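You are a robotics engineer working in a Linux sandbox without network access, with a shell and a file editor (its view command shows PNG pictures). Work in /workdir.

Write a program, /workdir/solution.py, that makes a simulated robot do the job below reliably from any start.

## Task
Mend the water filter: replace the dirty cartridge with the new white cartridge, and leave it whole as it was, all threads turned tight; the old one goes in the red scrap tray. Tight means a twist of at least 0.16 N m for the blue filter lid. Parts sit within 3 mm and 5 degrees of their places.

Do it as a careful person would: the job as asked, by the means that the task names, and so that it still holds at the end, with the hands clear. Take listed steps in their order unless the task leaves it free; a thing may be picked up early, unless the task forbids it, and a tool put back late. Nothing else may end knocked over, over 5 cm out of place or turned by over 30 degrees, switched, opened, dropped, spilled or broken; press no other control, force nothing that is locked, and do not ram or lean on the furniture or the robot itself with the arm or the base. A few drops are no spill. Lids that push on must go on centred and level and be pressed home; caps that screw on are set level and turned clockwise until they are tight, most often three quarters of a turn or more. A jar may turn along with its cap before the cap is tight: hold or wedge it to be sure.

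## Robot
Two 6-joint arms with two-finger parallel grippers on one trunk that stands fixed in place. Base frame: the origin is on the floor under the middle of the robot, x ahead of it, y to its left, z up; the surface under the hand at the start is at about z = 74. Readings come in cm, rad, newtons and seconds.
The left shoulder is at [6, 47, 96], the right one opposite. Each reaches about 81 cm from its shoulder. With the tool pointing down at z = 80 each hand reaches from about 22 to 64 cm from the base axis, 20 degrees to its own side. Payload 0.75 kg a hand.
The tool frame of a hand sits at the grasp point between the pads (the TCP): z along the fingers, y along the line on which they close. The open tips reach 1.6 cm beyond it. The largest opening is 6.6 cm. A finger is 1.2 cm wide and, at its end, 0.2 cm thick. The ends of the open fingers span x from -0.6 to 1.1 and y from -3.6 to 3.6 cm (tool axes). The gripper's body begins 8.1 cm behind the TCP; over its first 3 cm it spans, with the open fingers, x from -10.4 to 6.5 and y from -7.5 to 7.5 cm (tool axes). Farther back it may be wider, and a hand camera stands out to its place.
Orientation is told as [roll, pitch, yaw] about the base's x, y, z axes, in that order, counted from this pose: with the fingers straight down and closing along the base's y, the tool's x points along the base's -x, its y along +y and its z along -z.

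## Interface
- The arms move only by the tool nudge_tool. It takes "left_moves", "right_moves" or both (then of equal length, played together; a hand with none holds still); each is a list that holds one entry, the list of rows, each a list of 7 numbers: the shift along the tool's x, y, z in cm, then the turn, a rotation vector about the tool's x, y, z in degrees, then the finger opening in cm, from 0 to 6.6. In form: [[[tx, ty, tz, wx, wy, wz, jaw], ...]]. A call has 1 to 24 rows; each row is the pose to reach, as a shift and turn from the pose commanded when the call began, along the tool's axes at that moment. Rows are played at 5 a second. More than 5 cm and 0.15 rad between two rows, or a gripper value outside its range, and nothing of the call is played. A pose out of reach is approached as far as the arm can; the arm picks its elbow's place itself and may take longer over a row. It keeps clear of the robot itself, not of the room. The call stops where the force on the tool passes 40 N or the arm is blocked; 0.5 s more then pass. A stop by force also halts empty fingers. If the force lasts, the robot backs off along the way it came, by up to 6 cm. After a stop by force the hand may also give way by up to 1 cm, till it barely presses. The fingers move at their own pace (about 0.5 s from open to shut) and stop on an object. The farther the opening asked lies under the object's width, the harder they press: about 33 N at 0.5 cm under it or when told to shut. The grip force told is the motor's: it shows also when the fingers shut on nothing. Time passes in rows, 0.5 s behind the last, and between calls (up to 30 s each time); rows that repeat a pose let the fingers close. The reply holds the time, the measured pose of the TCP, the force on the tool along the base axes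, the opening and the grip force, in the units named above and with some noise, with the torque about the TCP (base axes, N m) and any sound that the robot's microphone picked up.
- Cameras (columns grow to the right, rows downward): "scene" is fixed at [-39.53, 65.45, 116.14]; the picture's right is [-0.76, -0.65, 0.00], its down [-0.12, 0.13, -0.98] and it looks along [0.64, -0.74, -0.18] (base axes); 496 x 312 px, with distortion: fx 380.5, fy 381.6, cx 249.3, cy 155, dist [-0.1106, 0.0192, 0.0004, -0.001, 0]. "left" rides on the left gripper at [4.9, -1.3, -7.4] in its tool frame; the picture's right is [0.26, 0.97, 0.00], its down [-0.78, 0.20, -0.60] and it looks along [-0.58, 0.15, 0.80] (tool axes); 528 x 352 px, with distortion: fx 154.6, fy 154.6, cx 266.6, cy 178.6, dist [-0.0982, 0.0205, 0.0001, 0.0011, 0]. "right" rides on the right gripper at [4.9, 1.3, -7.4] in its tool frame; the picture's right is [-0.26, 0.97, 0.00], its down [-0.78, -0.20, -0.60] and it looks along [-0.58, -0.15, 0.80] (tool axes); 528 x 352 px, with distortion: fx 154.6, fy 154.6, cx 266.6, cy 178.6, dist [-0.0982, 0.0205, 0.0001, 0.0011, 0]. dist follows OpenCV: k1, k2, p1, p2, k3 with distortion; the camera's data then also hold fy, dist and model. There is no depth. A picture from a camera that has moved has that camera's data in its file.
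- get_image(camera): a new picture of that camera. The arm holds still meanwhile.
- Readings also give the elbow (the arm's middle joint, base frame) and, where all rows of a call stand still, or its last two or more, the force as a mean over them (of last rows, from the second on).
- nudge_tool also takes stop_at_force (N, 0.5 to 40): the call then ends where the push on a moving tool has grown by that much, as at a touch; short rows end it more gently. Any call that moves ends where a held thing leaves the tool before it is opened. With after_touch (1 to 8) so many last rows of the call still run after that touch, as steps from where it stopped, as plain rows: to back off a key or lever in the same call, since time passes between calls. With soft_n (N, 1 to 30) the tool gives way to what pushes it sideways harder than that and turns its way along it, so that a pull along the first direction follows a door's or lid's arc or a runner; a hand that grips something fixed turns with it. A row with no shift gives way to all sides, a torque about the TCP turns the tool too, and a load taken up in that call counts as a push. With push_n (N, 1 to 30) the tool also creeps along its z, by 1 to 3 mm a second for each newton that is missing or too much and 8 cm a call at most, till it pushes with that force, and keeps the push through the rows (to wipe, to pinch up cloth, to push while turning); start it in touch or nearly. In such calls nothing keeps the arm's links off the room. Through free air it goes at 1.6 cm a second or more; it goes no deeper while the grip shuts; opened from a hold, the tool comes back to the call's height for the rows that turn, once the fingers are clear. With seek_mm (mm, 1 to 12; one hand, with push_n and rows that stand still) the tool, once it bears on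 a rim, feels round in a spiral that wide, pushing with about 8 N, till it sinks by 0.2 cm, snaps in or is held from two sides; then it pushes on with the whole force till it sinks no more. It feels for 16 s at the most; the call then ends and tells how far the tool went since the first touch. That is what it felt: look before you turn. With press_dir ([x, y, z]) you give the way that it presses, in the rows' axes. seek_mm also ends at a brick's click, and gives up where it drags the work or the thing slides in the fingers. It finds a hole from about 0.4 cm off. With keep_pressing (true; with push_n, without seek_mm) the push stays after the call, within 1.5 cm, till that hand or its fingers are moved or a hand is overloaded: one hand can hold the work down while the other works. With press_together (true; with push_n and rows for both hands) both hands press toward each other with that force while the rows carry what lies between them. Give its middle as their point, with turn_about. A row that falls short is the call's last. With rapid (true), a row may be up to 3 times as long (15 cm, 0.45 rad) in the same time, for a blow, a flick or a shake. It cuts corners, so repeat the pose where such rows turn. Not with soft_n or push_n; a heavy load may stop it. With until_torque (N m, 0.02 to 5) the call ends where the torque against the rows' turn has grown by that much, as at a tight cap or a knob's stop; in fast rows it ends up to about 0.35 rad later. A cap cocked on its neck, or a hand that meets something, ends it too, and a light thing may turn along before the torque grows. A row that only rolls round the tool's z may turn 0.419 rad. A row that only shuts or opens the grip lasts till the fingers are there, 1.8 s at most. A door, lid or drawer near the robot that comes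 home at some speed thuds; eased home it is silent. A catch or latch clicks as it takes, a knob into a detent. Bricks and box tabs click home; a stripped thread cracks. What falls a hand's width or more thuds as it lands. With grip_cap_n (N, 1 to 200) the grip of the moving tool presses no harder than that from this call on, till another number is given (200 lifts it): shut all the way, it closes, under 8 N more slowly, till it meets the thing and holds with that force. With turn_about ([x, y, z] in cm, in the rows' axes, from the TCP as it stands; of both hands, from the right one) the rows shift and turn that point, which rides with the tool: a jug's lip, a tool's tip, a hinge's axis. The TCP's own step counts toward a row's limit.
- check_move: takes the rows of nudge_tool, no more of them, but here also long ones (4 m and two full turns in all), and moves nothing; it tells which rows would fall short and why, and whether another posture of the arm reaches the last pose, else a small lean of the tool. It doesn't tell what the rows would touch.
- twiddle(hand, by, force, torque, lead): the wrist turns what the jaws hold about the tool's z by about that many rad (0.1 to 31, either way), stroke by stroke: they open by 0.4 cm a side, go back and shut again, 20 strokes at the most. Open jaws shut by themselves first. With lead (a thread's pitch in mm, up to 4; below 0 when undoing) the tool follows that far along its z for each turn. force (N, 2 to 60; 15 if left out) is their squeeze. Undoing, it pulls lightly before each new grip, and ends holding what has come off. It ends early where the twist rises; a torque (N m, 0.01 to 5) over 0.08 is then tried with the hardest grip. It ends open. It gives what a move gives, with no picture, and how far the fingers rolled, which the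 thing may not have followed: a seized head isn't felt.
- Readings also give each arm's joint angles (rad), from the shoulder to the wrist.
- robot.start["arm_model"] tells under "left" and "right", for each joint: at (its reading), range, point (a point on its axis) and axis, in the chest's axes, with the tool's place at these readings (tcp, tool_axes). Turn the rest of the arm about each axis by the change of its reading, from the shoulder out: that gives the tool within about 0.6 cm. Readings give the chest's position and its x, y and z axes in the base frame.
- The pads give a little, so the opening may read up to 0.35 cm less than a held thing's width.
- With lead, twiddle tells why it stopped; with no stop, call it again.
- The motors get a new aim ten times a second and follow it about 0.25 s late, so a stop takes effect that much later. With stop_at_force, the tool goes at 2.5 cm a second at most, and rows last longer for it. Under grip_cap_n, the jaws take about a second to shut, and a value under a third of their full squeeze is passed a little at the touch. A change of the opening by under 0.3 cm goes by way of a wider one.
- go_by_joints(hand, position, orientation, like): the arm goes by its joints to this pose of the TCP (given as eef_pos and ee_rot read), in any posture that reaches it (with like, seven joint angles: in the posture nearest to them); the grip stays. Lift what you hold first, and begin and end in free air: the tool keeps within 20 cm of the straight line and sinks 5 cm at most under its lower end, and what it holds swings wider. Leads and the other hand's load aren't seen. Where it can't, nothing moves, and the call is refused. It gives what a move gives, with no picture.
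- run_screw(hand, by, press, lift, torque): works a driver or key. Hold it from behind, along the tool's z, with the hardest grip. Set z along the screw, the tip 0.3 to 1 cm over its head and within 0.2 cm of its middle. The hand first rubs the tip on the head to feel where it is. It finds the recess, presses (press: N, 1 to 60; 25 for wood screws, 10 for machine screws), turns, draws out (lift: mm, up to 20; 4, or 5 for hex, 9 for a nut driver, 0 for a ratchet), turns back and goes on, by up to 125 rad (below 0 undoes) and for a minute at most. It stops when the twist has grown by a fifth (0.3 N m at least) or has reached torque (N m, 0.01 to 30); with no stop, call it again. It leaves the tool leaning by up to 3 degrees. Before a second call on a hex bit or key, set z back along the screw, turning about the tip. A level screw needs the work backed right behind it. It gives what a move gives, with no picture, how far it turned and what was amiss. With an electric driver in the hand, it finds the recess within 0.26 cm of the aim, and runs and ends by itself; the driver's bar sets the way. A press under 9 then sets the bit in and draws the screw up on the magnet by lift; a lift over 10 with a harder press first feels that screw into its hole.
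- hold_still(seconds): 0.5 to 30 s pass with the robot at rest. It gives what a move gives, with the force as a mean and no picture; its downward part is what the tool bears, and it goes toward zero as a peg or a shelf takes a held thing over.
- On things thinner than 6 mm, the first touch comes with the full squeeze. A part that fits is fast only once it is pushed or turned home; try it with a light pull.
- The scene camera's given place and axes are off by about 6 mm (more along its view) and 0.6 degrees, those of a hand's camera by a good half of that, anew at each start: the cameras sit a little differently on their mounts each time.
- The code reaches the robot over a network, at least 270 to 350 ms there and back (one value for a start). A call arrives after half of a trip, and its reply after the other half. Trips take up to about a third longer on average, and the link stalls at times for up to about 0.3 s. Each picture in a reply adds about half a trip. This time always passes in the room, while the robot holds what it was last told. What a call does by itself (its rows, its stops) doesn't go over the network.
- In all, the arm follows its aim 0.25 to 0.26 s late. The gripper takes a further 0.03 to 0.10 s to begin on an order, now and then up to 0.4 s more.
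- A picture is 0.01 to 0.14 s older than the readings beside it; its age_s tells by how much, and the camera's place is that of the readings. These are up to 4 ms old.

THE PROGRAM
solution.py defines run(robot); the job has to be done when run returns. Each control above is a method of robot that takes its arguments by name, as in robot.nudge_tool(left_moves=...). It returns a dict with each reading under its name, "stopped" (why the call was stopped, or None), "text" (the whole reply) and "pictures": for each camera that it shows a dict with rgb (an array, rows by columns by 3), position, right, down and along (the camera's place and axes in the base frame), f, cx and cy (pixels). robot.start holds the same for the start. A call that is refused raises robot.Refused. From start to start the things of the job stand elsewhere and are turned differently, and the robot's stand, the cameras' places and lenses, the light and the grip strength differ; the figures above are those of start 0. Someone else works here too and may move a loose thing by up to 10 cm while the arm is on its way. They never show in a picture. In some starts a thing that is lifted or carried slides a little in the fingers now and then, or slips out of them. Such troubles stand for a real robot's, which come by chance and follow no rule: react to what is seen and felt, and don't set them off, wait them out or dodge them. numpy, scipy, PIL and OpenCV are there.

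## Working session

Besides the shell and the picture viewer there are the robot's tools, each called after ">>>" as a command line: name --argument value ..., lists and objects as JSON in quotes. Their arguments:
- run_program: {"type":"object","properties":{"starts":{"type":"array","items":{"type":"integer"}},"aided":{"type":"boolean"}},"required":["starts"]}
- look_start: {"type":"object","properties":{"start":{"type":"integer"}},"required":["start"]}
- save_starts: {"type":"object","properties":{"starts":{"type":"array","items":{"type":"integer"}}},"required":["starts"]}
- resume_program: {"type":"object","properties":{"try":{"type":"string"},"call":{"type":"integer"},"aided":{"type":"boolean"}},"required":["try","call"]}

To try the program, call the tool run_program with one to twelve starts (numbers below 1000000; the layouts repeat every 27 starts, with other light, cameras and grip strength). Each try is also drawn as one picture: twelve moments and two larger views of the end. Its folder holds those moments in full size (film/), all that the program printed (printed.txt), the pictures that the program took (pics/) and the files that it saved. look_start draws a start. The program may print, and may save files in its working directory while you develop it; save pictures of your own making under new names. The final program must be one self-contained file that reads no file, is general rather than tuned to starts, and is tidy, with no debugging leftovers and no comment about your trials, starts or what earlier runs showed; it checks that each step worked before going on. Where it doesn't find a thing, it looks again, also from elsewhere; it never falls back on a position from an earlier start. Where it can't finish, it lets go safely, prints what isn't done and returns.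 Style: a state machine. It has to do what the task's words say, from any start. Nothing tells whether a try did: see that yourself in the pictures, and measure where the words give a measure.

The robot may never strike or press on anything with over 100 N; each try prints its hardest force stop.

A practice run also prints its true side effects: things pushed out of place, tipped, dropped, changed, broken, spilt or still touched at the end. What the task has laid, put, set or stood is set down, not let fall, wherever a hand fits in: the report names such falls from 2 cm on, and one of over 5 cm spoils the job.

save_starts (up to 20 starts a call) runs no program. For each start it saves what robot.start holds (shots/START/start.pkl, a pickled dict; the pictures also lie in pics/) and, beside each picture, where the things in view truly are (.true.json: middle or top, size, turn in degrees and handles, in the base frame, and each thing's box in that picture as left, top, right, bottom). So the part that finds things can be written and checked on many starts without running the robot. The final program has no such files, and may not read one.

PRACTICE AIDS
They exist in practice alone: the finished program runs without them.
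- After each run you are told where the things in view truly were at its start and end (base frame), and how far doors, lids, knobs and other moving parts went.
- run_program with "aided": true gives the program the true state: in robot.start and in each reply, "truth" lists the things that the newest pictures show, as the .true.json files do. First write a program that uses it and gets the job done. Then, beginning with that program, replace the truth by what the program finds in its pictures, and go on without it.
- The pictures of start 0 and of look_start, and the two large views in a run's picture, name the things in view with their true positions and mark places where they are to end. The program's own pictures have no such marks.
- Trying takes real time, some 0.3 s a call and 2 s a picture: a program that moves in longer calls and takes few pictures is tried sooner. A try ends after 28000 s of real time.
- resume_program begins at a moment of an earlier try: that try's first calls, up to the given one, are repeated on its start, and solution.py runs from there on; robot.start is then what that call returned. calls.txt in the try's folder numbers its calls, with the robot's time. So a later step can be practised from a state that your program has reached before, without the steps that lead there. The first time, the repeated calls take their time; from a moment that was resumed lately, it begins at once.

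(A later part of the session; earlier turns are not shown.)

```bash
cd /workdir && cat src/10_base.py src/20_arm.py src/30_view.py src/40_fit.py
```

```text
"""Replace the cartridge of the water filter.

The hand cameras first calibrate both arms on the grain of the table. A state machine then unscrews the lid, parks it
and the centring cap under it, swaps the cartridges and puts the filter together again.
"""
from collections import Counter, namedtuple

import cv2
import numpy as np
from scipy.optimize import least_squares
from scipy.spatial.transform import Rotation

TABLE = 74.0
OPEN = 6.6
UP = np.array([0.0, 0.0, 1.0])
FINGERS_DOWN = np.diag([-1.0, 1.0, -1.0])
DEG = np.pi / 180


class Trouble(Exception):
    """A step did not work."""


# ---------------------------------------------------------------- geometry

def norm(v):
    return float(np.linalg.norm(v))


def turn(vector):
    return cv2.Rodrigues(np.asarray(vector, float))[0]


def turn_vector(matrix):
    return Rotation.from_matrix(matrix).as_rotvec()


def tool_axes(yaw, lean=0.0):
    """Fingers down, then leaned toward the heading `yaw`."""
    return turn(UP * yaw) @ turn([0, -lean, 0]) @ FINGERS_DOWN


def at(xy, z):
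    return np.array([xy[0], xy[1], z], float)


def wrap(angle, period=2 * np.pi):
    return (angle + period / 2) % period - period / 2


class Pose:
    """A place and three axes. Calling it carries points from its frame into the outer one."""

    def __init__(self, p, rot=np.eye(3)):
        self.p, self.rot = np.array(p, float), rot

    def __call__(self, points):
        return self.p + np.asarray(points) @ self.rot.T

    def __matmul__(self, other):
        return Pose(self(other.p), self.rot @ other.rot)

    def inverse(self):
        return Pose(-self.p @ self.rot, self.rot.T)

    def raised(self, by):
        return Pose(self.p + UP * by, self.rot)

    def level(self, z):
        return Pose(at(self.p, z), self.rot)

    @property
    def yaw(self):
        return np.arctan2(-self.rot[0, 1], self.rot[1, 1])

    @property
    def tilt(self):
        return np.arccos(np.clip(self.rot[2, 2], -1, 1))


def upright(p, yaw=0.0):
    return Pose(p, turn(UP * yaw))


def apart(a, b):
    """The distance between two places, seen from above."""
    return norm(a[:2] - b[:2])


def blur(image, sigma):
    return cv2.GaussianBlur(image, (0, 0), sigma)


def sample(image, uv):
    return cv2.remap(image, np.clip(uv, -1e4, 1e4).astype(np.float32), None, cv2.INTER_LINEAR)


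# ---------------------------------------------------------------- arms

class Chain:
    """The nominal kinematics of an arm."""

    def __init__(self, start, side):
        model = start["arm_model"][side]
        origin, axes = np.array(start["chest position"]), np.array(start["chest axes"])
        self.used = [i for i, axis in enumerate(model["axis"]) if norm(axis) > 0.5]
        self.zero = np.array(model["at"])[self.used]
        self.limits = np.array(model["range"])[self.used]
        self.points = np.array(model["point"])[self.used] @ axes + origin
        self.axes = np.array(model["axis"])[self.used] @ axes
        self.axes /= np.linalg.norm(self.axes, axis=1, keepdims=True)
        self.tcp = np.array(model["tcp"]) @ axes + origin
        self.tool = Rotation.from_matrix((np.array(model["tool_axes"]) @ axes).T).as_matrix()

    def forward(self, q):
        """The tool's pose and the Jacobian."""
        rot, shift, axes, points = np.eye(3), np.zeros(3), [], []
        for axis, point, angle in zip(self.axes, self.points, q - self.zero):
            axes.append(rot @ axis)
            points.append(rot @ point + shift)
            rot = rot @ turn(axis * angle)
            shift = points[-1] - rot @ point
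        p = rot @ self.tcp + shift
        return Pose(p, rot @ self.tool), np.vstack([np.cross(axes, p - np.array(points)).T, np.array(axes).T])

    def inverse(self, goal, q):
        """The joint angles for a pose, found from q, and by how many cm they miss it."""
        q = np.array(q, float)
        for _ in range(50):
            now, jac = self.forward(q)
            error = np.r_[goal.p - now.p, 20 * turn_vector(goal.rot @ now.rot.T)]
            if norm(error) < 1e-3:
                break
            jac[3:] *= 20
            step = np.linalg.solve(jac.T @ jac + 0.2 * np.eye(6), jac.T @ error)
            q += step / max(1, abs(step).max() / 0.3)
            q = np.r_[np.clip(q, *self.limits.T)[:5], wrap(q[5])]
        return q, norm(error) + 20 * norm(q - np.clip(q, *self.limits.T))


class Arm:
    """An arm with soft, sticky joints, moved by the true pose of its tool."""

    STICKING = np.array([0.10, 0.85, 0.35, 0.12, 0.22, 0.25]) * DEG
    SAG = np.array([0.0, -0.5, -0.3, 0.0, 0.0, 0.0]) * DEG
    STRETCH, WRIST = 59.3, [0, 0, -20.0]

    def __init__(self, robot, side):
        self.robot, self.side = robot, side
        self.chain = Chain(robot.start, side)
        self.shoulder = self.chain.points[1]
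        self.errors = np.zeros(12)  # joint offsets, then shift and turn of the camera on its mount
        self.lag = np.zeros(6)      # by how much each joint's aim leads it
        self.jaw = OPEN
        self.load = None            # the thing in the hand
        self.hold = None            # the tool's pose in that thing's frame
        self.width = 0.0            # the opening at which it was gripped
        self.read(robot.start)
        self.mount = self.pose().inverse() @ View(robot.start["pictures"][side])

    def read(self, reply):
        self.stopped = reply.get("stopped")
        rot = Rotation.from_euler("xyz", reply[self.side + "_ee_rot"]).as_matrix() @ FINGERS_DOWN
        q = np.array(reply[self.side + "_joint angles"])[self.chain.used]
        self.q = self.chain.inverse(Pose(reply[self.side + "_eef_pos"], rot), q)[0]
        self.opening = reply[self.side + "_opening"]
        self.push = reply[self.side + "_ft_force"][2]
        self.twist = reply[self.side + "_ft_torque"][2]

    def pose(self, q=None):
        return self.chain.forward((self.q if q is None else q) + self.errors[:6])[0]

    def camera(self, q, errors):
        mount = Pose(self.mount.p + errors[6:9], turn(errors[9:]) @ self.mount.rot)
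        return self.chain.forward(q + errors[:6])[0] @ mount

    def joints(self, goal, near=None):
        q, miss = self.chain.inverse(goal, (self.q if near is None else near) + self.errors[:6])
        return q - self.errors[:6], miss

    def heading(self, p):
        return np.arctan2(p[1] - self.shoulder[1], p[0] - self.shoulder[0])

    def drawn_in(self, goal):
        """The pose, shifted toward the shoulder at its own height as far as the arm's length needs."""
        out = goal(self.WRIST) - self.shoulder
        excess = norm(out[:2]) - np.sqrt(self.STRETCH ** 2 - out[2] ** 2)
        return Pose(goal.p - at(out, 0) * max(excess, 0) / norm(out[:2]), goal.rot)

    def reaches(self, goal):
        q, miss = self.joints(goal)
        return miss < 0.02 and q[4] > 0.25 and norm(goal(self.WRIST) - self.shoulder) < self.STRETCH

    def aim(self):
        return self.q + self.lag + self.SAG

    def send(self, rows, **options):
        rows = [np.r_[row, self.jaw].round(4).tolist() for row in rows]
        self.read(self.robot.nudge_tool(**{self.side + "_moves": [rows]}, **options))

    def play(self, aims):
        """Send joint aims as rows."""
        origin = self.chain.forward(self.aim())[0].inverse()
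        steps = [origin @ self.chain.forward(aim)[0] for aim in aims]
        self.send([np.r_[step.p, turn_vector(step.rot) / DEG] for step in steps])
        self.lag = np.clip(aims[-1] - self.SAG - self.q, -self.STICKING, self.STICKING)
        if self.load and self.opening < 0.6 * self.width:
            self.load, lost = None, self.load
            raise Trouble(f"the {lost.name} slipped out of the hand")
        if self.stopped:
            raise Trouble(f"the {self.side} arm was stopped: {self.stopped}")

    def move(self, goal, step=3.0, swing=0.11):
        """Go straight to a pose, leading each joint by what its friction holds back."""
        start, end = self.pose(), self.joints(self.drawn_in(goal))[0]
        way = [self.pose(q).rot for q in np.linspace(self.q, end, 9)]
        spin = 8 * max(norm(turn_vector(a @ b.T)) for a, b in zip(way, way[1:]))
        count = int(np.ceil(max(norm(goal.p - start.p) / step, spin / swing, 1)))
        q, lag, aims = self.q, self.lag, [self.aim()]
        for part in np.arange(1, count + 1) / count:
            guide = self.q + (end - self.q) * part
            between = Pose(start.p + (goal.p - start.p) * part, self.pose(guide).rot)
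            new, miss = self.joints(self.drawn_in(between), guide)
            if miss > 0.6:
                raise Trouble(f"the {self.side} arm cannot reach {goal.p.round(1)}")
            share = np.clip((abs(new - q) - 0.05 * DEG / count) / (0.1 * DEG), 0, 1)
            lag = lag + share * (np.sign(new - q) * self.STICKING - lag)
            q, aim = new, new + lag + self.SAG
            row = self.pose(aims[-1]).inverse() @ self.pose(aim)
            aims += list(np.linspace(aims[-1], aim, 2 + int(max(norm(row.p) / 4.8, norm(turn_vector(row.rot)) / 0.145))))[1:]
        for first in range(1, len(aims), 24):
            self.play(aims[first:first + 24])

    def settle(self, goal, point=(0, 0, 0), within=0.1, height=0.25):
        """Correct the pose until a point of the tool is where that pose would have it."""
        for attempt in range(12):
            now = self.pose()
            error, slack = goal(point) - now(point), 1 + attempt / 8
            if max(norm(error[:2]) / within, abs(error[2]) / height,
                   norm(turn_vector(goal.rot @ now.rot.T)) / DEG) < slack:
                return
            self.move(goal, step=0.8)
        raise Trouble(f"the {self.side} hand does not come to rest at {goal.p.round(1)}")

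    def rise(self, z, step=1.0):
        """Go straight up to height z."""
        goal = self.pose().level(z)
        for _ in range(3):
            if self.pose().p[2] < z - 0.5:
                self.move(goal, step)

    def lower(self, goal, step=0.5):
        """Sink toward a pose in short steps, until there or held up; tells how far above it the tool stays."""
        gap, stalls = self.pose().p[2] - goal.p[2], 0
        while gap > 0.1 and stalls < 3:
            way = min(step, gap + 0.1)
            self.move(goal.raised(gap - way), step=0.4)
            before, gap = gap, self.pose().p[2] - goal.p[2]
            stalls = stalls + 1 if before - gap < 0.3 * way else 0
            if self.push > (7 if stalls else 11):
                break
        return gap

    def roll(self, angle, per_row, **options):
        """Turn the wrist, clockwise from above where the angle is positive."""
        count = min(int(np.ceil(abs(angle) / per_row)), 23)
        self.send([[0, 0, 0, 0, 0, part * angle / DEG] for part in np.linspace(0, 1, count + 1)], **options)
        self.lag[5] = 0

    def grip(self, jaw):
        self.jaw = jaw
        self.send(np.zeros((3, 6)))

    def let_go(self):
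        """Open a little and stop bearing down, so that the fingertips drag nothing along."""
        self.load, self.jaw = None, min(1.6 * self.width, OPEN)
        self.send([np.r_[0.8 * UP @ self.pose().rot, 0, 0, 0]] * 4)
        self.lag = np.zeros(6)

    def look(self):
        return View(self.robot.get_image(camera=self.side)["pictures"][self.side], self)


# ---------------------------------------------------------------- pictures

class View(Pose):
    """A picture and the pose of its camera."""

    def __init__(self, picture, arm=None):
        axes = np.stack([picture[k] for k in ("right", "down", "along")], 1)
        super().__init__(picture["position"], Rotation.from_matrix(axes).as_matrix())
        self.rgb = np.asarray(picture["rgb"], np.float32)
        self.smooth = blur(self.rgb, 0.7)
        self.focal = np.array([picture["f"], picture.get("fy", picture["f"])])
        self.centre = np.array([picture["cx"], picture["cy"]])
        self.dist = np.array(picture.get("dist", np.zeros(5)), float)
        self.arm = arm
        if arm:
            self.q = arm.chain.inverse(self @ arm.mount.inverse(), arm.q)[0]
            self.follow_model()
            self.opening, self.load, self.hold = arm.opening, arm.load, arm.hold

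    def project(self, points):
        local = (points - self.p) @ self.rot
        depth = np.maximum(local[..., 2], 1e-3)
        x, y = local[..., 0] / depth, local[..., 1] / depth
        r2 = np.minimum(x * x + y * y, 9)
        k1, k2, p1, p2, k3 = self.dist
        gain = 1 + r2 * (k1 + r2 * (k2 + r2 * k3))
        return np.stack([x * gain + 2 * p1 * x * y + p2 * (r2 + 2 * x * x),
                         y * gain + 2 * p2 * x * y + p1 * (r2 + 2 * y * y)], -1) * self.focal + self.centre

    def detail(self, point):
        """How closely the view shows a point: zero if it is out of sight, else the more the nearer it is."""
        return sample(free_pixels(self), self.project(point[None, None]))[0, 0] / norm(point - self.p)

    def tool(self):
        """The pose of the tool that carries the camera."""
        return self @ self.arm.camera(self.q, self.arm.errors).inverse() @ self.arm.pose(self.q)

    def follow_model(self):
        camera = self.arm.camera(self.q, self.arm.errors)
        self.p, self.rot = camera.p, camera.rot

    def correct(self, change):
        self.p, self.rot = self.p + change[:3], turn(change[3:]) @ self.rot

    def off_model(self, errors=None):
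        """Shift and turn from where the arm's model puts the camera."""
        camera = self.arm.camera(self.q, self.arm.errors if errors is None else errors)
        return np.r_[self.p - camera.p, turn_vector(self.rot @ camera.rot.T)]


def plane(xs, ys, z):
    x, y = np.meshgrid(xs, ys, indexing="ij")
    return np.stack([x, y, np.full_like(x, z)], -1)


class Table:
    """A map of the table's grain. Matching pictures on it tells the cameras' true poses and the arms' errors."""

    PER_CM, CELL = 4, 20
    GRID = plane(np.arange(15, 85, 1 / PER_CM), np.arange(-60, 40, 1 / PER_CM), TABLE)
    CELLS = GRID[CELL // 2::CELL, CELL // 2::CELL]
    ERROR_WEIGHT = 1 / np.r_[np.array([0.7, 0.7, 0.8, 2.5, 2.5, 2.5]) * DEG, [0.4] * 3, [0.4 * DEG] * 3] ** 2
    POSE_WEIGHT = 1 / np.r_[[0.04] * 3, [0.06 * DEG] * 3] ** 2
    ROUGH_WEIGHT = 1 / np.r_[[0.6] * 3, [3 * DEG] * 3] ** 2

    def __init__(self, arms):
        self.arms, self.views, self.map = arms, [], None

    def grain(self, view):
        """The fine pattern of the wood as seen from straight above, and where the view shows it."""
        if not hasattr(view, "wood"):
            r, g, b = cv2.split(blur(view.rgb, 1.2) + 2)
            wood = ((r > 70) & (r > 1.35 * b) & (g > 1.12 * b) & (r < 1.9 * g) & (r > 1.05 * g)).astype(np.uint8)
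            wood = cv2.erode(cv2.dilate(wood, np.ones((3, 3))), np.ones((9, 9)), borderValue=0)
            view.wood = np.dstack([np.log(view.rgb @ np.float32([0.3, 0.55, 0.15]) + 10), wood])
        light, seen = cv2.split(sample(view.wood, view.project(self.GRID)))
        ray = self.GRID - view.p
        seen = ((seen > 0.99) & (np.hypot(ray[..., 0], ray[..., 1]) < -1.5 * ray[..., 2])).astype(np.float32)
        fine, wide = (blur(light * seen, sigma) / (blur(seen, sigma) + 1e-4) for sigma in (0.8, 3.5))
        return (fine - wide) * seen, seen

    @staticmethod
    def flow(view, points):
        """How table points seen by fixed pixels move with the camera's shift and turn."""
        ray = points - view.p
        shift = np.tile(np.eye(2, 3), (len(points), 1, 1))
        shift[:, :, 2] = -ray[:, :2] / ray[:, 2:]
        return np.concatenate([shift, np.cross(ray[:, None], shift)], 2)

    def match(self, first, second):
        """Places where two patterns agree, the small shifts between them there and their weights."""
        def total(image):
            return cv2.resize(image, self.CELLS.shape[1::-1], interpolation=cv2.INTER_AREA) * self.CELL ** 2

        both = cv2.erode(first[1] * second[1], np.ones((3, 3)))
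        gx, gy = (g * both * self.PER_CM for g in np.gradient((first[0] + second[0]) / 2))
        a, b = first[0] * both, second[0] * both
        count = total(both)
        good = (count > 0.3 * self.CELL ** 2) & (total(a * b) > 0.45 * np.sqrt(total(a * a) * total(b * b) + 1e-9))
        tensor = np.stack([total(u * v)[good] for u in (gx, gy) for v in (gx, gy)], 1).reshape(-1, 2, 2)
        spread = np.linalg.inv(tensor + 1e-6 * np.eye(2))
        shifts = np.einsum("nij,nj->ni", spread, np.stack([total(g * (b - a))[good] for g in (gx, gy)], 1))
        noise = 12 * total((b - a) ** 2)[good] / count[good] + 1e-5
        return self.CELLS[good], shifts, np.linalg.inv(spread * noise[:, None, None] + 0.02 ** 2 * np.eye(2))

    @staticmethod
    def normal_equations(jac, shifts, weights, guess):
        rest = shifts + jac @ guess
        misfit = np.einsum("ni,nij,nj->n", rest, weights, rest)
        weighted = jac.transpose(0, 2, 1) @ (weights / (1 + misfit / max(6, 3 * np.median(misfit)))[:, None, None])
        return (weighted @ jac).sum(0), (weighted @ shifts[..., None]).sum(0)[:, 0]

    def search(self, view, reach):
        """Bring a view that lies up to `reach` cm off onto the map; tells how well they then agree."""
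        pattern, seen = self.grain(view)
        far, half = int(reach * self.PER_CM), 18
        padded = np.pad(self.map[0], far)
        points, scores = [], []
        for i in range(half, seen.shape[0] - half, half):
            for j in range(half, seen.shape[1] - half, half):
                patch = np.s_[i - half:i + half, j - half:j + half]
                if seen[patch].mean() < 0.6 or self.map[1][patch].mean() < 0.4:
                    continue
                around = padded[i - half:i + half + 2 * far, j - half:j + half + 2 * far]
                own = (pattern[patch] ** 2).sum() + 1e-6
                other = np.maximum(cv2.matchTemplate(around ** 2, seen[patch], cv2.TM_CCORR), 0) + 0.1 * own
                scores.append(cv2.matchTemplate(around, pattern[patch], cv2.TM_CCORR) / np.sqrt(own * other))
                points.append(self.GRID[i, j])
        count = len(points)
        if count < 5:
            return 0.0
        scores = np.maximum(scores, 0.01) ** 2
        jac = self.flow(view, np.array(points))
        peaks = np.stack(np.unravel_index(scores.reshape(count, -1).argmax(1), scores.shape[1:]), 1)
        odds = scores.max((1, 2)).astype(float) ** 2
        picks = np.random.default_rng(0).choice(count, (3000, 4), p=odds / odds.sum())
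        a = jac[picks].reshape(-1, 8, 6).transpose(0, 2, 1) / 0.15
        b = (peaks[picks].reshape(-1, 8, 1) - far) / self.PER_CM / 0.15
        guesses = np.linalg.solve(a @ a.transpose(0, 2, 1) + np.diag(self.ROUGH_WEIGHT), a @ b)[..., 0]
        cells = np.clip(np.rint(np.einsum("nij,kj->kni", jac, guesses) * self.PER_CM).astype(int) + far, 0, 2 * far)
        agreement = scores[np.arange(count), cells[..., 0], cells[..., 1]].mean(1)
        view.correct(guesses[agreement.argmax()])
        return agreement.max()

    def add(self, view):
        """Take a view into the map, if it fits."""
        view.follow_model()
        if self.views:
            self.search(view, 8)
            if self.search(view, 2) < 0.25:
                return False
        self.views.append(view)
        self.adjust(2)
        return True

    def adjust(self, rounds):
        """Fit all the map's views and both arms' errors together."""
        count = len(self.views)
        size = 6 * count + 12 * len(self.arms)
        slots = np.arange(6 * count).reshape(count, 6)
        arm_slots = dict(zip(self.arms, np.arange(6 * count, size).reshape(-1, 12)))
        for _ in range(rounds):
            base, pull = np.zeros((size, size)), np.zeros(size)
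            for arm, index in arm_slots.items():
                base[index, index] += self.ERROR_WEIGHT
                pull[index] += self.ERROR_WEIGHT * arm.errors
            for view, slot in zip(self.views, slots):
                off = view.off_model()
                slopes = [(view.off_model(view.arm.errors + d) - off) / 1e-4 for d in np.eye(12) * 1e-4]
                jac, index = np.hstack([np.eye(6), np.transpose(slopes)]), np.r_[slot, arm_slots[view.arm]]
                base[np.ix_(index, index)] += jac.T * self.POSE_WEIGHT @ jac
                pull[index] += jac.T * self.POSE_WEIGHT @ off
            grains = [self.grain(view) for view in self.views]
            pairs = []
            for i in range(count):
                for j in range(i):
                    points, shifts, weights = self.match(grains[i], grains[j])
                    if len(points) > 5:
                        jac = np.concatenate([self.flow(self.views[i], points), -self.flow(self.views[j], points)], 2)
                        pairs.append((np.r_[slots[i], slots[j]], jac, shifts, weights * 2 / count))
            change = np.zeros(size)
            for _ in range(4):
                matrix, vector = base.copy(), pull.copy()
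                for index, *pair in pairs:
                    block, part = self.normal_equations(*pair, change[index])
                    matrix[np.ix_(index, index)] += block
                    vector[index] += part
                change = -np.linalg.solve(matrix, vector)
            for view, slot in zip(self.views, slots):
                view.correct(change[slot])
            for arm, index in arm_slots.items():
                arm.errors = arm.errors + change[index]
        pattern, seen = np.sum([self.grain(view) for view in self.views], 0)
        self.map = pattern / np.maximum(seen, 1), np.minimum(seen, 1)

    def bare(self):
        """The cells of the map at which the views agree on the grain."""
        grains = [self.grain(view) for view in self.views]
        count = sum(seen for _, seen in grains)
        even = np.array([p / np.sqrt(blur(p * p, 4) / (blur(seen, 4) + 1e-3) + 1e-5) for p, seen in grains])
        agreement = (even.sum(0) ** 2 - (even ** 2).sum(0)) / np.maximum(count * (count - 1), 1)
        return cv2.morphologyEx(np.uint8(blur(agreement, 4) > 0.25), cv2.MORPH_OPEN, np.ones((13, 13))) > 0


# ---------------------------------------------------------------- fitting shapes to outlines

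def rings(*profile):
    """Points on circles about the z axis, each given as (radius, z)."""
    angles = np.linspace(0, 2 * np.pi, 48, endpoint=False)
    return np.vstack([np.c_[r * np.cos(angles), r * np.sin(angles), np.full(48, z)] for r, z in profile])


def box(half_x, half_y, low, high):
    return np.array([[x, y, z] for x in (-half_x, half_x) for y in (-half_y, half_y) for z in (low, high)])


def silhouette(view, points):
    """The corners of a convex body's outline, as indices."""
    local = (points - view.p) @ view.rot
    flat = local[:, :2] / np.maximum(local[:, 2:], 0.3)
    return cv2.convexHull(flat.astype(np.float32), returnPoints=False)[:, 0]


def outline(view, points, spacing=2.0):
    """Evenly spaced points of a convex body's outline: their weights on the corners, pixels and outward normals."""
    corners = silhouette(view, points)
    corners = np.r_[corners, corners[0]]
    steps = np.linalg.norm(np.diff(view.project(points[corners]), axis=0), axis=1)
    way = np.r_[0, np.cumsum(np.clip(steps, 1e-6, 400))]
    where = np.interp(np.arange(0, way[-1], spacing), way, np.arange(len(way)))
    edge = np.minimum(where.astype(int), len(steps) - 1)
    mix = np.zeros((len(where), len(points)))
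    mix[np.arange(len(edge)), corners[edge]] += 1 - (where - edge)
    mix[np.arange(len(edge)), corners[edge + 1]] += where - edge
    uv = view.project(mix @ points)
    along = view.project(mix @ points + 1e-3 * (points[corners[edge + 1]] - points[corners[edge]])) - uv
    normals = along[:, ::-1] * [1, -1] / (np.linalg.norm(along, axis=1, keepdims=True) + 1e-12)
    return mix, uv, normals


def cover(view, bodies, margin=0):
    """The pixels that convex bodies take up."""
    mask = np.zeros(view.rgb.shape[:2], np.uint8)
    for body in bodies:
        cv2.fillPoly(mask, [np.rint(np.clip(outline(view, body, 4.0)[1], -2000, 2000)).astype(np.int32)], 1)
    return cv2.dilate(mask, np.ones((2 * margin + 1,) * 2)).astype(np.float32)


def free_pixels(view, wanted=None):
    """The pixels that the fingers leave free, and their load too unless that is the wanted thing."""
    tool = view.tool()
    blade = np.vstack([box(0.65, 0.15, 1.7, 1.7) + [0, 0.15, 0], box(1.0, 0, -6.5, -6.5) + [0, 0.2, 0],
                       box(1.6, 0, -7.0, -3.5) + [0, 3.6, 0]])
    knuckle = box(2.1, 1.5, -7.0, -4.0) + [0, 2.5, 0]
    bodies = [tool((part + [0, view.opening / 2, 0]) * [1, side, 1]) for part in (blade, knuckle) for side in (-1, 1)]
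    if view.load not in (None, wanted):
        bodies += [(tool @ view.hold.inverse())(part.points) for part in view.load.parts]
    return 1 - cover(view, bodies, 2)


Part = namedtuple("Part", "points colour hidden_by", defaults=[()])
Part.__doc__ = """A convex part of a thing: its corners, the weights on red, green and blue that make it brighter than
its surroundings (or ANY_EDGE, or None if it only hides), and the parts that may hide its outline."""
ANY_EDGE = "any"
CONTRAST = 7


def find_edges(view, colour, free, uv, normals, reach):
    """How far along each normal the strongest edge lies, and how strong it is."""
    offsets = np.arange(-reach - 1.5, reach + 1.6, 0.5)
    line = uv[:, None] + normals[:, None] * offsets[:, None]
    values, usable = sample(view.smooth, line), sample(free, line) > 0.99
    fall = values[:, :-4] - values[:, 4:]
    fall = abs(fall).max(2) if colour == ANY_EDGE else fall @ np.float32(colour)
    fall *= usable[:, :-4] & usable[:, 4:]
    best = 1 + fall[:, 1:-1].argmax(1)
    before, peak, after = (fall[np.arange(len(uv)), best + k] for k in (-1, 0, 1))
    shift = offsets[2 + best] + 0.25 * (after - before) / np.maximum(2 * peak - before - after, 1e-6)
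    return shift, peak * (peak >= np.maximum(before, after)) * (np.minimum(before, after) > 0)


class Edges:
    """The edges that some views show near the outline of a thing at a pose."""

    def __init__(self, thing, views, pose, reach):
        self.found, self.visible, self.strength = [], 0, 0
        for view, clear in views:
            for points, colour, hidden_by in thing.parts:
                if colour is None or ((pose(points) - view.p) @ view.rot)[:, 2].min() < 1:
                    continue
                free = clear * (1 - cover(view, [pose(thing.parts[k].points) for k in hidden_by], 1))
                mix, uv, normals = outline(view, pose(points))
                shift, strength = find_edges(view, colour, free, uv, normals, reach)
                good = strength > CONTRAST
                self.visible += (sample(cv2.erode(free, np.ones((3, 3))), uv[None]) > 0.99).sum()
                self.strength += np.minimum(strength[good], 5 * CONTRAST).sum()
                self.found.append((view, mix[good] @ points, (uv + normals * shift[:, None])[good], normals[good]))
        self.visible = max(self.visible, 25)
        self.strength /= self.visible

    def misses(self, pose):
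        """By how many pixels the outline at a pose misses each edge."""
        return np.concatenate([[]] + [((view.project(pose(points)) - uv) * normals).sum(1)
                                      for view, points, uv, normals in self.found])


def fit_pose(thing, views, guess, spread, reaches, frame=None):
    """Fit a thing's pose to its edges; gives the pose and the share of the outline that lies on an edge.

    spread is the likely size of the guess's error: three shifts and three turns, in `frame`.
    """
    views = [(view, free_pixels(view, thing)) for view in views]
    frame = frame or Pose(guess.p)
    local, spread, numbers = frame.inverse() @ guess, np.array(spread), np.zeros(6)

    def pose(x):
        return frame @ Pose(x[:3] * spread[:3], turn(x[3:] * spread[3:])) @ local

    def misfit(x, edges, scale):
        misses = edges.misses(pose(x))
        return np.r_[np.sign(misses) * scale * np.sqrt(np.log1p((misses / scale) ** 2)), x]

    for reach in reaches:
        edges = Edges(thing, views, pose(numbers), reach)
        numbers = least_squares(misfit, numbers, args=(edges, max(0.6, reach / 4)), max_nfev=15).x
    return pose(numbers), (abs(edges.misses(pose(numbers))) < 1).sum() / edges.visible
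```

```bash
cd /workdir && cat src/50_things.py
```

```text
# ---------------------------------------------------------------- things

def ramp(value, low, high):
    return np.clip((value - low) / (high - low), 0, 1)


def blue(r, g, b):
    return ramp(b / r, 1.1, 1.4)


def yellow(r, g, b):
    return ramp(b / g, 0.58, 0.42) * ramp(g / r, 0.58, 0.68)


def red(r, g, b):
    return ramp(r / g, 1.7, 2.1) * ramp(b / g, 0.6, 0.75)


def pale(r, g, b):
    return ramp(b / r, 0.66, 0.78) * ramp(r, 70, 100) * ramp(b / r, 1.3, 1.15)


def brown(r, g, b):
    return ramp(r / b, 1.35, 1.6) * ramp(r / g, 2.2, 1.9)


def hole(r, g, b):
    return ramp(r / cv2.morphologyEx(r, cv2.MORPH_CLOSE, np.ones((31, 31))), 0.65, 0.45)


def other_than(tint):
    return lambda r, g, b: 1 - tint(r, g, b)


ON_TABLE = (1, 1, 1e-3, 1e-4, 1e-4, 0.1)  # the spread of a standing thing's pose
Mark = namedtuple("Mark", "tint height inner outer")
Mark.__doc__ = "A level ring about a standing thing's axis that shows one tint."
Grip = namedtuple("Grip", "hold width")
Grip.__doc__ = "A way to take a thing: the tool's pose in its frame and the opening that holds it."


def grip(height, depth, lean, width):
    """The grip in which a thing's axis crosses the pads at this height, `depth` beyond the TCP."""
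    rot = tool_axes(0, lean)
    return Grip(Pose(UP * height - depth * rot[:, 2], rot), width)


class Thing:
    """A part of the job. Its frame lies in the middle of the face that it stands on."""

    PER_CM = 3
    name, parts, marks, grips = "", [], [], []
    radius = height = 0.0  # of the cylinder that the hand has to keep clear of
    bases = []             # low boxes to keep clear of too: half their sides, and their height
    may_slide = 0.0        # how far it may slide in the fingers before it is gripped anew
    period = None          # the turn after which it looks the same; None if it is round

    def __init__(self):
        self.pose = None

    def top(self):
        return self.pose.p[2] + self.height

    def blocks(self, points):
        """How far points lie beside its body and each of its bases, with the height of that block's top."""
        local = upright(self.pose.p, self.pose.yaw).inverse()(points)[..., :2]
        yield np.maximum(np.linalg.norm(local, axis=-1) - self.radius, 0), self.top()
        for *half, height in self.bases:
            yield np.linalg.norm(np.maximum(abs(local) - half, 0), axis=-1), self.pose.p[2] + height

    def gap(self, points):
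        """How far points lie from it, seen from above."""
        return np.min([beside for beside, _ in self.blocks(points)], 0)

    def spots(self, views, z, near=None, within=14, avoid=None):
        """The likeliest places at which the thing may stand on height z, with how well its tints show there."""
        low, high = ((15, -60), (80, 35)) if near is None else (near[:2] - within - 12, near[:2] + within + 12)
        floor = plane(*(np.arange(a, b, 1 / self.PER_CM) for a, b in zip(low, high)), z)
        score = np.ones(floor.shape[:2])
        if near is not None:
            score *= np.linalg.norm(floor - at(near, z), axis=2) < within
        if avoid is not None:
            score *= avoid.gap(floor) > 0
        frees = [free_pixels(view) for view in views]
        for tint, height, inner, outer in self.marks:
            grid, votes = floor + UP * height, 0
            for view, free in zip(views, frees):
                ray = view.p - grid
                weight = ramp(ray[..., 2:] / np.linalg.norm(ray, axis=2, keepdims=True) ** 3, 0, 1 / 25 ** 2)
                votes += weight * sample(np.dstack([tint(*cv2.split(view.smooth + 4)) * free, free]), view.project(grid))
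            steps = np.arange(-int(outer * self.PER_CM), int(outer * self.PER_CM) + 1) / self.PER_CM
            radii = np.hypot(*np.meshgrid(steps, steps))
            ring = (radii >= inner) & (radii <= outer)
            shown, seen = cv2.split(cv2.filter2D(votes, -1, ring / ring.sum()))
            score *= (np.maximum(shown, 0) / (seen + 0.05)) ** (1 / len(self.marks))
        peaks = np.argwhere((score >= cv2.dilate(score, np.ones((9, 9)))) & (score > 0.5))
        return sorted(((score[i, j], floor[i, j]) for i, j in peaks), key=lambda spot: -spot[0])[:4]

    def best_turn(self, views, p, reach):
        """The upright pose at p whose outline meets the strongest edges."""
        if not self.period:
            return upright(p)
        views = [(view, free_pixels(view)) for view in views]
        poses = [upright(p, yaw) for yaw in np.arange(0, self.period, 6 * DEG)]
        return max(poses, key=lambda pose: Edges(self, views, pose, reach).strength)

    def find(self, views, levels, near=None, within=14, avoid=None):
        """Look for the thing standing on one of these levels; tells whether it is there."""
        best, found = 0.35, False
        spots = [spot for z in levels for spot in self.spots(views, z, near, within, avoid)]
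        for score, p in sorted(spots, key=lambda spot: -spot[0]):
            nearest = sorted(views, key=lambda view: -view.detail(p + UP * self.height / 2))[:4]
            last = at(self.pose.p, p[2]) if self.pose and apart(self.pose.p, p) < self.radius else p
            for start, first in (last, (5, 4, 3)), (p, (9, 5, 3)), (p, (5, 4, 3)):
                if score * 0.75 < best:
                    break
                pose = upright(start)
                for reaches in first, (3, 2):
                    pose = self.best_turn(nearest, pose.p, reaches[1])
                    pose, share = fit_pose(self, nearest, pose, ON_TABLE, reaches)
                if score * share > best:
                    best, found, self.pose = score * share, True, pose
        return found

    def measure(self, views, guess):
        """Fit the place, height and tilt of the thing near where it should be; tells whether it is there."""
        pose, share = max((fit_pose(self, views, guess, (0.5, 0.5, 0.5, 0.01, 0.01, 0.05), reaches)
                           for reaches in ((4, 2, 2), (8, 4, 2, 2))), key=lambda fit: fit[1])
        there = share > 0.5 and bool(self.spots(views, pose.p[2], pose(UP * self.marks[0].height), 1.5))
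        if there:
            self.pose = pose
        return there


NOT_WOOD, NOT_RED, BRIGHT, DIM = (-0.6, 0, 1), (-1, 0, 0.4), (0, 0.3, 0.7), (-0.7, -0.3, 0)


class Housing(Thing):
    """The clear tube on its blue base and metal plate."""

    name, radius, height, period = "housing", 3.3, 13.0, np.pi
    bases = [(8.0, 6.5, 0.4), (7.0, 1.0, 3.2)]
    by_lid = [grip(15.8, 0.4, lean, 5.7) for lean in (0.45, 0.7, 0.9)]
    by_neck = [grip(11.9, 0.6, lean, 5.1) for lean in (0.45, 0.7, 0.9)]
    parts = [Part(box(8.03, 6.53, 0.4, 0.4), NOT_WOOD, (1, 2)),
             Part(rings((3.32, 0.4), (3.32, 4.1), (3.0, 4.4)), NOT_RED, (2, 3)),
             Part(rings((2.6, 4.4), (2.9, 19.5)), None),
             Part(box(7.0, 1.0, 1.0, 3.2), None)]
    marks = [Mark(pale, 0.4, 4.2, 6.3), Mark(other_than(pale), 2.0, 0, 3), Mark(other_than(brown), 2.0, 2.4, 4.2),
             Mark(other_than(pale), 0, 10.4, 11.5)]


class Lid(Thing):
    """The blue screw lid, turned by the bar on its top and carried by its body."""

    name, radius, height, period = "lid", 2.9, 7.6, np.pi
    by_bar = grip(7.7, 0, 0, 1.1)
    grips, may_slide = [grip(2.4, 0.6, lean, 5.7) for lean in (0.25, 0.45, 0.65)], 1.5
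    parts = [Part(rings((2.9, 0.28), (2.93, 5.5), (2.6, 5.8)), NOT_RED, (1,)),
             Part(np.vstack([box(2.25, 0.53, 5.8, 7.55), box(2.1, 0.38, 7.7, 7.7)]), ANY_EDGE)]
    marks = [Mark(blue, 5.6, 0, 2.5), Mark(other_than(blue), 5.6, 3.3, 4.2)]


class Cap(Thing):
    """The yellow disc that centres the cartridge under the lid, taken by its knob. A stem hangs below it."""

    name, radius, height = "centring cap", 2.2, 1.5
    grips, may_slide = [grip(1.05 + 0.5 * min(lean, 0.5), 1.15, lean, 1.25) for lean in (0.12, 0.3, 0.5, 0.7)], 0.35
    parts = [Part(rings((2.15, 0), (2.15, 0.43)), (0.3, 0.7, -1.5), (1,)),
             Part(rings((0.65, 0.43), (0.65, 1.5)), ANY_EDGE)]
    marks = [Mark(yellow, 0.4, 0.7, 1.9), Mark(other_than(yellow), 0.4, 2.5, 3.2)]


class Cartridge(Thing):
    """A cartridge, taken near its upper end."""

    radius, height = 2.0, 12.2
    grips, may_slide = [grip(11.2, 0.5, lean, 3.8) for lean in (0.48, 0.65)], 0.7

    def __init__(self, name, tint, end_colour):
        super().__init__()
        self.name = name
        self.parts = [Part(rings((1.95, 12.2)), end_colour), Part(rings((0.83, 12.2)), DIM),
                      Part(rings((1.97, 0), (1.97, 12.0)), ANY_EDGE, (0,))]
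        self.marks = [Mark(hole, 12.2, 0, 0.7), Mark(tint, 12.2, 1.1, 1.75), Mark(other_than(hole), 12.2, 1.1, 1.75)]


class Holder(Thing):
    name, radius, height, bases, period = "cap holder", 2.8, 2.3, [(2.8, 2.8, 1.0)], np.pi / 2
    parts = [Part(box(2.8, 2.8, 1.0, 1.0), (-0.3, 0, 1))]
    marks = [Mark(pale, 1.0, 1.3, 2.7), Mark(other_than(pale), 1.0, 4.0, 5.0)]


class Tray(Thing):
    name, radius, height, bases, period = "scrap tray", 6.0, 3.0, [(6.0, 9.0, 3.0)], np.pi
    parts = [Part(np.vstack([box(5.9, 8.9, 3.0, 3.0), box(5.5, 8.5, 0, 0)]), (0.1, -1, 0.75))]
    marks = [Mark(red, 1.5, 0, 5.5), Mark(red, 1.5, 0, 9.5), Mark(other_than(red), 1.5, 10.0, 12.0)]
```

```bash
cd /workdir && cat src/60_bench.py
```

```text
# ---------------------------------------------------------------- handling

SEATED, CAPPED, SHUT, LOOSE = TABLE + 3.6, TABLE + 15.8, TABLE + 11.9, TABLE + 12.8  # cartridge, cap, lid, lid
IN_HOLDER, IN_TRAY = TABLE + 2.3, TABLE + 0.4
HOVER = 3.8
HAND = np.vstack([plane(np.linspace(-10.4, 6.5, 9), np.linspace(-7.5, 7.5, 9), -8.1).reshape(-1, 3),
                  plane(np.linspace(-2, 2, 3), np.linspace(-7, 7, 9), -3.5).reshape(-1, 3),
                  box(1, 3.6, 1.6, 1.6), box(1, 5.3, -1, -1)])
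SWIVELS = np.array([0, 20, -20, 40, -40, 60, -60, 90, -90]) * DEG


class Bench:
    """The arms, the things on the table and the ways of looking at and handling them."""

    def __init__(self, robot):
        self.arms = self.right, self.left = Arm(robot, "right"), Arm(robot, "left")
        self.table = Table(self.arms)
        self.housing, self.lid, self.cap, self.holder, self.tray = Housing(), Lid(), Cap(), Holder(), Tray()
        self.old, self.new = Cartridge("old cartridge", brown, ANY_EDGE), Cartridge("new cartridge", pale, BRIGHT)
        self.things = [self.housing, self.lid, self.cap, self.holder, self.tray, self.old, self.new]
        self.room = None  # how far each cell of the table lies from its edge and from things that are not the job's

    def standing(self):
        """The things whose place is known and that no hand holds."""
        return [thing for thing in self.things if thing.pose and thing not in (self.right.load, self.left.load)]

    def chart_room(self):
        known = self.table.bare() | np.any([thing.gap(Table.GRID) < 2.5 for thing in self.standing()], 0)
        known = cv2.morphologyEx(np.pad(np.uint8(known), 30), cv2.MORPH_CLOSE, np.ones((41, 41)))
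        self.room = cv2.distanceTransform(known, cv2.DIST_L2, 5)[30:-30, 30:-30] / Table.PER_CM

    def clearance(self, tool, p):
        """The room between a hand that works at p and the things around."""
        points = tool(HAND)
        gaps = [np.hypot(beside, np.maximum(points[:, 2] - top, 0)).min()
                for thing in self.standing() if apart(thing.pose.p, p) > 2 for beside, top in thing.blocks(points)]
        return min(gaps + [3.0])

    def stance(self, arm, p, hold, yaws=None, least=0.5):
        """The upright pose at p in which the arm has most room for a thing so held; None if there is none."""
        poses = [upright(p, yaw) for yaw in (arm.heading(p) + SWIVELS - hold.yaw if yaws is None else yaws)]
        rooms = [(self.clearance(pose @ hold, p), pose) for pose in poses]
        for room, pose in sorted(rooms, key=lambda option: -option[0]):
            if room > least and arm.reaches(pose @ hold) and arm.reaches((pose @ hold).raised(HOVER)):
                return pose
        return None

    def free_spot(self, arm, easy):
        """A near place on the table for the load, best within `easy` cm of the right shoulder."""
        thing, grid = arm.load, Table.GRID
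        gap = np.min([other.gap(grid) for other in self.standing()], 0) - thing.radius
        far, way = (np.linalg.norm(grid[..., :2] - p[:2], axis=2) for p in (self.right.shoulder, thing.pose.p))
        cost = way + 5 * np.maximum([4 - gap, 8 - self.room, far - easy], 0).sum(0)
        free = (gap > 1.5) & (self.room > thing.radius + 2) & (np.roll(self.room, -4 * Table.PER_CM, 0) > 8)
        grid, cost, free = grid[::4, ::4], cost[::4, ::4], free[::4, ::4]
        for place in grid[free][cost[free].argsort()]:
            if self.stance(arm, place, arm.hold, least=1.8):
                return place
        raise Trouble(f"there is no free place for the {thing.name}")

    def travel(self, arm, goal):
        """Go up, across and down to a pose, over whatever stands near the way."""
        now = arm.pose()
        hang = arm.hold.p[2] + 2.5 if arm.load else 4.0
        heights = [now.p[2], goal.p[2], TABLE + hang]
        for thing in self.standing():
            for beside, top in thing.blocks(np.linspace(now.p, goal.p, 20)):
                if beside.min() < 14:
                    heights.append(top + (hang if beside.min() < 7.5 else -2))
        if apart(now.p, goal.p) > 0.6:
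            arm.rise(max(heights), step=3.0)
            if max(heights) > goal.p[2] + 0.6:
                arm.move(goal.level(max(heights)))
        arm.move(goal)

    def rest(self, arm):
        p = np.array([34.0, 38.0 * np.sign(arm.shoulder[1]), 104.0])
        if norm(arm.pose().p - p) > 5:
            self.travel(arm, Pose(p, tool_axes(arm.heading(p))))

    def view_of(self, arm, p, side, height):
        """Take a picture in which p shows beyond the fingertips, shifted to one side by this slope."""
        rot = turn(UP * (arm.heading(p) - arm.hold.yaw)) @ arm.hold.rot if arm.load else tool_axes(arm.heading(p), 0.3)
        ray, camera = rot @ [0, side, 1], rot @ arm.mount.p
        place = p + ray * (height + camera[2] - p[2]) / ray[2] - camera
        place[0] = np.clip(place[0], p[0] - 4 if arm.load else min(p[0], 24), p[0])
        self.travel(arm, Pose(place, rot))
        return arm.look()

    def locate(self, arm, thing, levels, views=None):
        """Find a thing near its last place: from here or in the given views, else from other places too."""
        views, near = views or [arm.look()], thing.pose.p
        avoid = self.housing if thing is self.holder else None
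        for side in (0.35, -0.35, 0.0, None):
            if thing.find(views, levels, near, avoid=avoid):
                return
            if side is not None:
                views = views[-1:] + [self.view_of(arm, near, side, 101.0)]
        raise Trouble(f"the {thing.name} is not to be seen")

    def locate_site(self, arm, thing, height):
        """Find what a load is to go onto, looking past the load."""
        p = thing.pose.p
        view = self.view_of(arm, p, 0.4 if arm.heading(arm.pose().p) < arm.heading(p) else -0.4, height)
        if arm.load:
            self.check_hold(arm, view)
        self.locate(arm, thing, [TABLE], [view])
        self.move_along(thing, p)
        return thing.pose.p

    def move_along(self, thing, before):
        """Note that whatever sits on a thing has moved with it from its place before."""
        for other in self.standing():
            if other is not thing and apart(other.pose.p, before) < 1.5:
                other.pose = Pose(at(thing.pose.p, other.pose.p[2]), other.pose.rot)

    def plan_grasp(self, arm, thing, then=()):
        """The thing's pose and a grip that takes it and could also put it at the places `then`, or None."""
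        for option in thing.grips:
            pose = self.stance(arm, thing.pose.p, option.hold)
            if pose and all(self.stance(arm, place, option.hold) for place in then):
                return pose, option
        return None

    def take(self, arm, thing, levels, then=()):
        """Grip a standing thing, looking again until it is where the hand expects it."""
        self.rest(self.left if arm is self.right else self.right)
        arm.jaw = OPEN
        for _ in range(4):
            plan, before = self.plan_grasp(arm, thing, then), thing.pose
            if plan is None:
                raise Trouble(f"the {arm.side} hand cannot get at the {thing.name}")
            pose, option = plan
            tool = pose @ option.hold
            tops = [other.top() for other in self.standing() if apart(other.pose.p, pose.p) < 1.5]
            self.travel(arm, tool.level(max(tool.p[2] + HOVER, max(tops) + 3.0)))
            self.locate(arm, thing, levels)
            if thing is self.housing:
                self.move_along(thing, before.p)
            if norm(thing.pose.p - before.p) < 1.2:
                return self.seize(arm, thing, upright(thing.pose.p, pose.yaw), option)
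        raise Trouble(f"the {thing.name} does not stay in its place")

    def seize(self, arm, thing, pose, option):
        """Come down on a thing at a pose, shut the fingers and check that they hold it."""
        tool = pose @ option.hold
        arm.jaw = OPEN if option.width > 2 else 2.9
        if option is not self.lid.by_bar:
            arm.settle(tool.level(arm.pose().p[2] - 1), within=0.15, height=0.8)
            if arm.lower(tool.raised(0.6), step=2.0) > 0.6:
                raise Trouble(f"the fingers are held up on their way to the {thing.name}")
        arm.settle(tool, height=0.12 if thing is self.cap else 0.25)
        hold = upright(pose.p, thing.pose.yaw).inverse() @ arm.pose()
        arm.grip(0)
        if abs(arm.opening - option.width) > 0.4:
            raise Trouble(f"the fingers missed the {thing.name}")
        arm.load, arm.hold, arm.width = thing, hold, arm.opening

    def lift(self, arm, z):
        """Raise the load straight up until its foot is seen at height z."""
        arm.rise(z + arm.hold.p[2], step=0.7)
        self.check_hold(arm, arm.look())
        arm.rise(z + arm.hold.p[2], step=0.7)

    def pick_up(self, arm, thing, levels, then=()):
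        """Take a thing and lift it a little. If it slides in the fingers, set it down and take it anew."""
        for last in False, False, True:
            if arm.load is not thing:
                self.take(arm, thing, levels, then)
                limit = arm.hold.p[2] + thing.may_slide
                self.lift(arm, thing.pose.p[2] + 2.5)
                if arm.hold.p[2] > limit and not last:
                    self.put(arm, thing.pose.p, 1.5, [thing.pose.yaw])

    def check_hold(self, arm, view):
        """See how the load sits in the fingers: it may have slid down or swung."""
        thing, tool = arm.load, view.tool()
        pose, share = None, 0.35
        for swing, slide in [(swing, slide) for swing in (0, 0.15, -0.15) for slide in (0, 0.6, 1.2, 1.8, 2.4, -0.6)]:
            guess = (tool @ Pose(UP * 0, turn([0, swing, 0])) @ arm.hold.inverse()).raised(-slide)
            fit = fit_pose(thing, [view], guess, (0.2, 0.1, 0.4, 0.01, 0.03, 0.01), (6, 4, 3, 2), tool)
            if fit[1] > share + 0.03:
                pose, share = fit
            if share > (0.6 if swing else 0.8):
                break
        if pose is None:
            raise Trouble(f"the {thing.name} does not sit right in the hand")
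        arm.hold = view.hold = pose.inverse() @ tool

    def line_up(self, arm, p, entry, yaws=None, within=0.1):
        """Bring the load's foot to `entry` cm over p and, from a high entry, down to 1.3 cm; gives its pose at p."""
        thing, pose = arm.load, self.stance(arm, p, arm.hold, yaws) or self.stance(arm, p, arm.hold)
        if pose is None:
            raise Trouble(f"the {arm.side} hand cannot bring the {thing.name} to {p.round(1)}")
        self.travel(arm, (pose @ arm.hold).raised(entry + 2.0))
        self.check_hold(arm, arm.look())
        tool = pose @ arm.hold
        arm.settle(tool.raised(entry), arm.hold.inverse().p, within, height=0.3)
        if entry > 3 and (arm.lower(tool.raised(entry - 1.6)) > 0.5 or arm.lower(tool.raised(1.3), step=1.2) > 0.5):
            raise Trouble(f"the {thing.name} is held up on its way down")
        return pose

    def put(self, arm, p, entry, yaws=None, slack=0.45):
        """Lower the load until it rests at p and let go."""
        tool = self.line_up(arm, p, entry, yaws, within=slack / 4.5) @ arm.hold
        if entry > 3:
            arm.settle(tool.raised(1.0), arm.hold.inverse().p, height=0.3)
        if arm.lower(tool.raised(-0.6)) > slack + 0.6:
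            self.check_hold(arm, arm.look())
            if (arm.pose() @ arm.hold.inverse()).p[2] > p[2] + slack:
                raise Trouble(f"the {arm.load.name} does not go home")
        self.release(arm)

    def release(self, arm, rise=HOVER):
        """Let go of a load that rests on something, and rise clear of it."""
        thing, tool = arm.load, arm.pose()
        thing.pose = tool @ arm.hold.inverse()
        arm.let_go()
        arm.rise(max(tool.p[2] + rise, thing.top() + 2.5))
        arm.grip(OPEN)

    def confirm(self, arm, thing, p, within=0.45):
        """Check in a picture that a thing stands upright at p; in doubt, look again from the side."""
        def in_place():
            off = thing.pose(UP * thing.height) - UP * thing.height - p
            return norm(off[:2]) < within and abs(off[2]) < 0.5

        views = [arm.look()]
        if thing.measure(views, upright(p, thing.pose.yaw)) and in_place():
            return
        views.append(self.view_of(arm, p + UP * thing.height, 0.35, p[2] + thing.height + 7))
        self.locate(arm, thing, [p[2]], views)
        thing.measure(views, thing.pose)
        if not in_place():
            raise Trouble(f"the {thing.name} does not sit in its place")

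    def stand_aside(self, arm, easy):
        """Stand the load on a free place of the table."""
        thing, p = arm.load, self.free_spot(arm, easy)
        self.put(arm, p, 1.0, slack=1.2)
        self.confirm(arm, thing, p, within=15)

    def fetch(self, thing, levels, site):
        """Pick a thing up with the right hand; the left hand first brings it nearer if it stands too far off."""
        if self.right.load is thing:
            return
        if self.left.load or not self.plan_grasp(self.right, thing, then=[site]):
            self.pick_up(self.left, thing, levels)
            self.stand_aside(self.left, easy=65)
        self.pick_up(self.right, thing, levels, then=[site])
```

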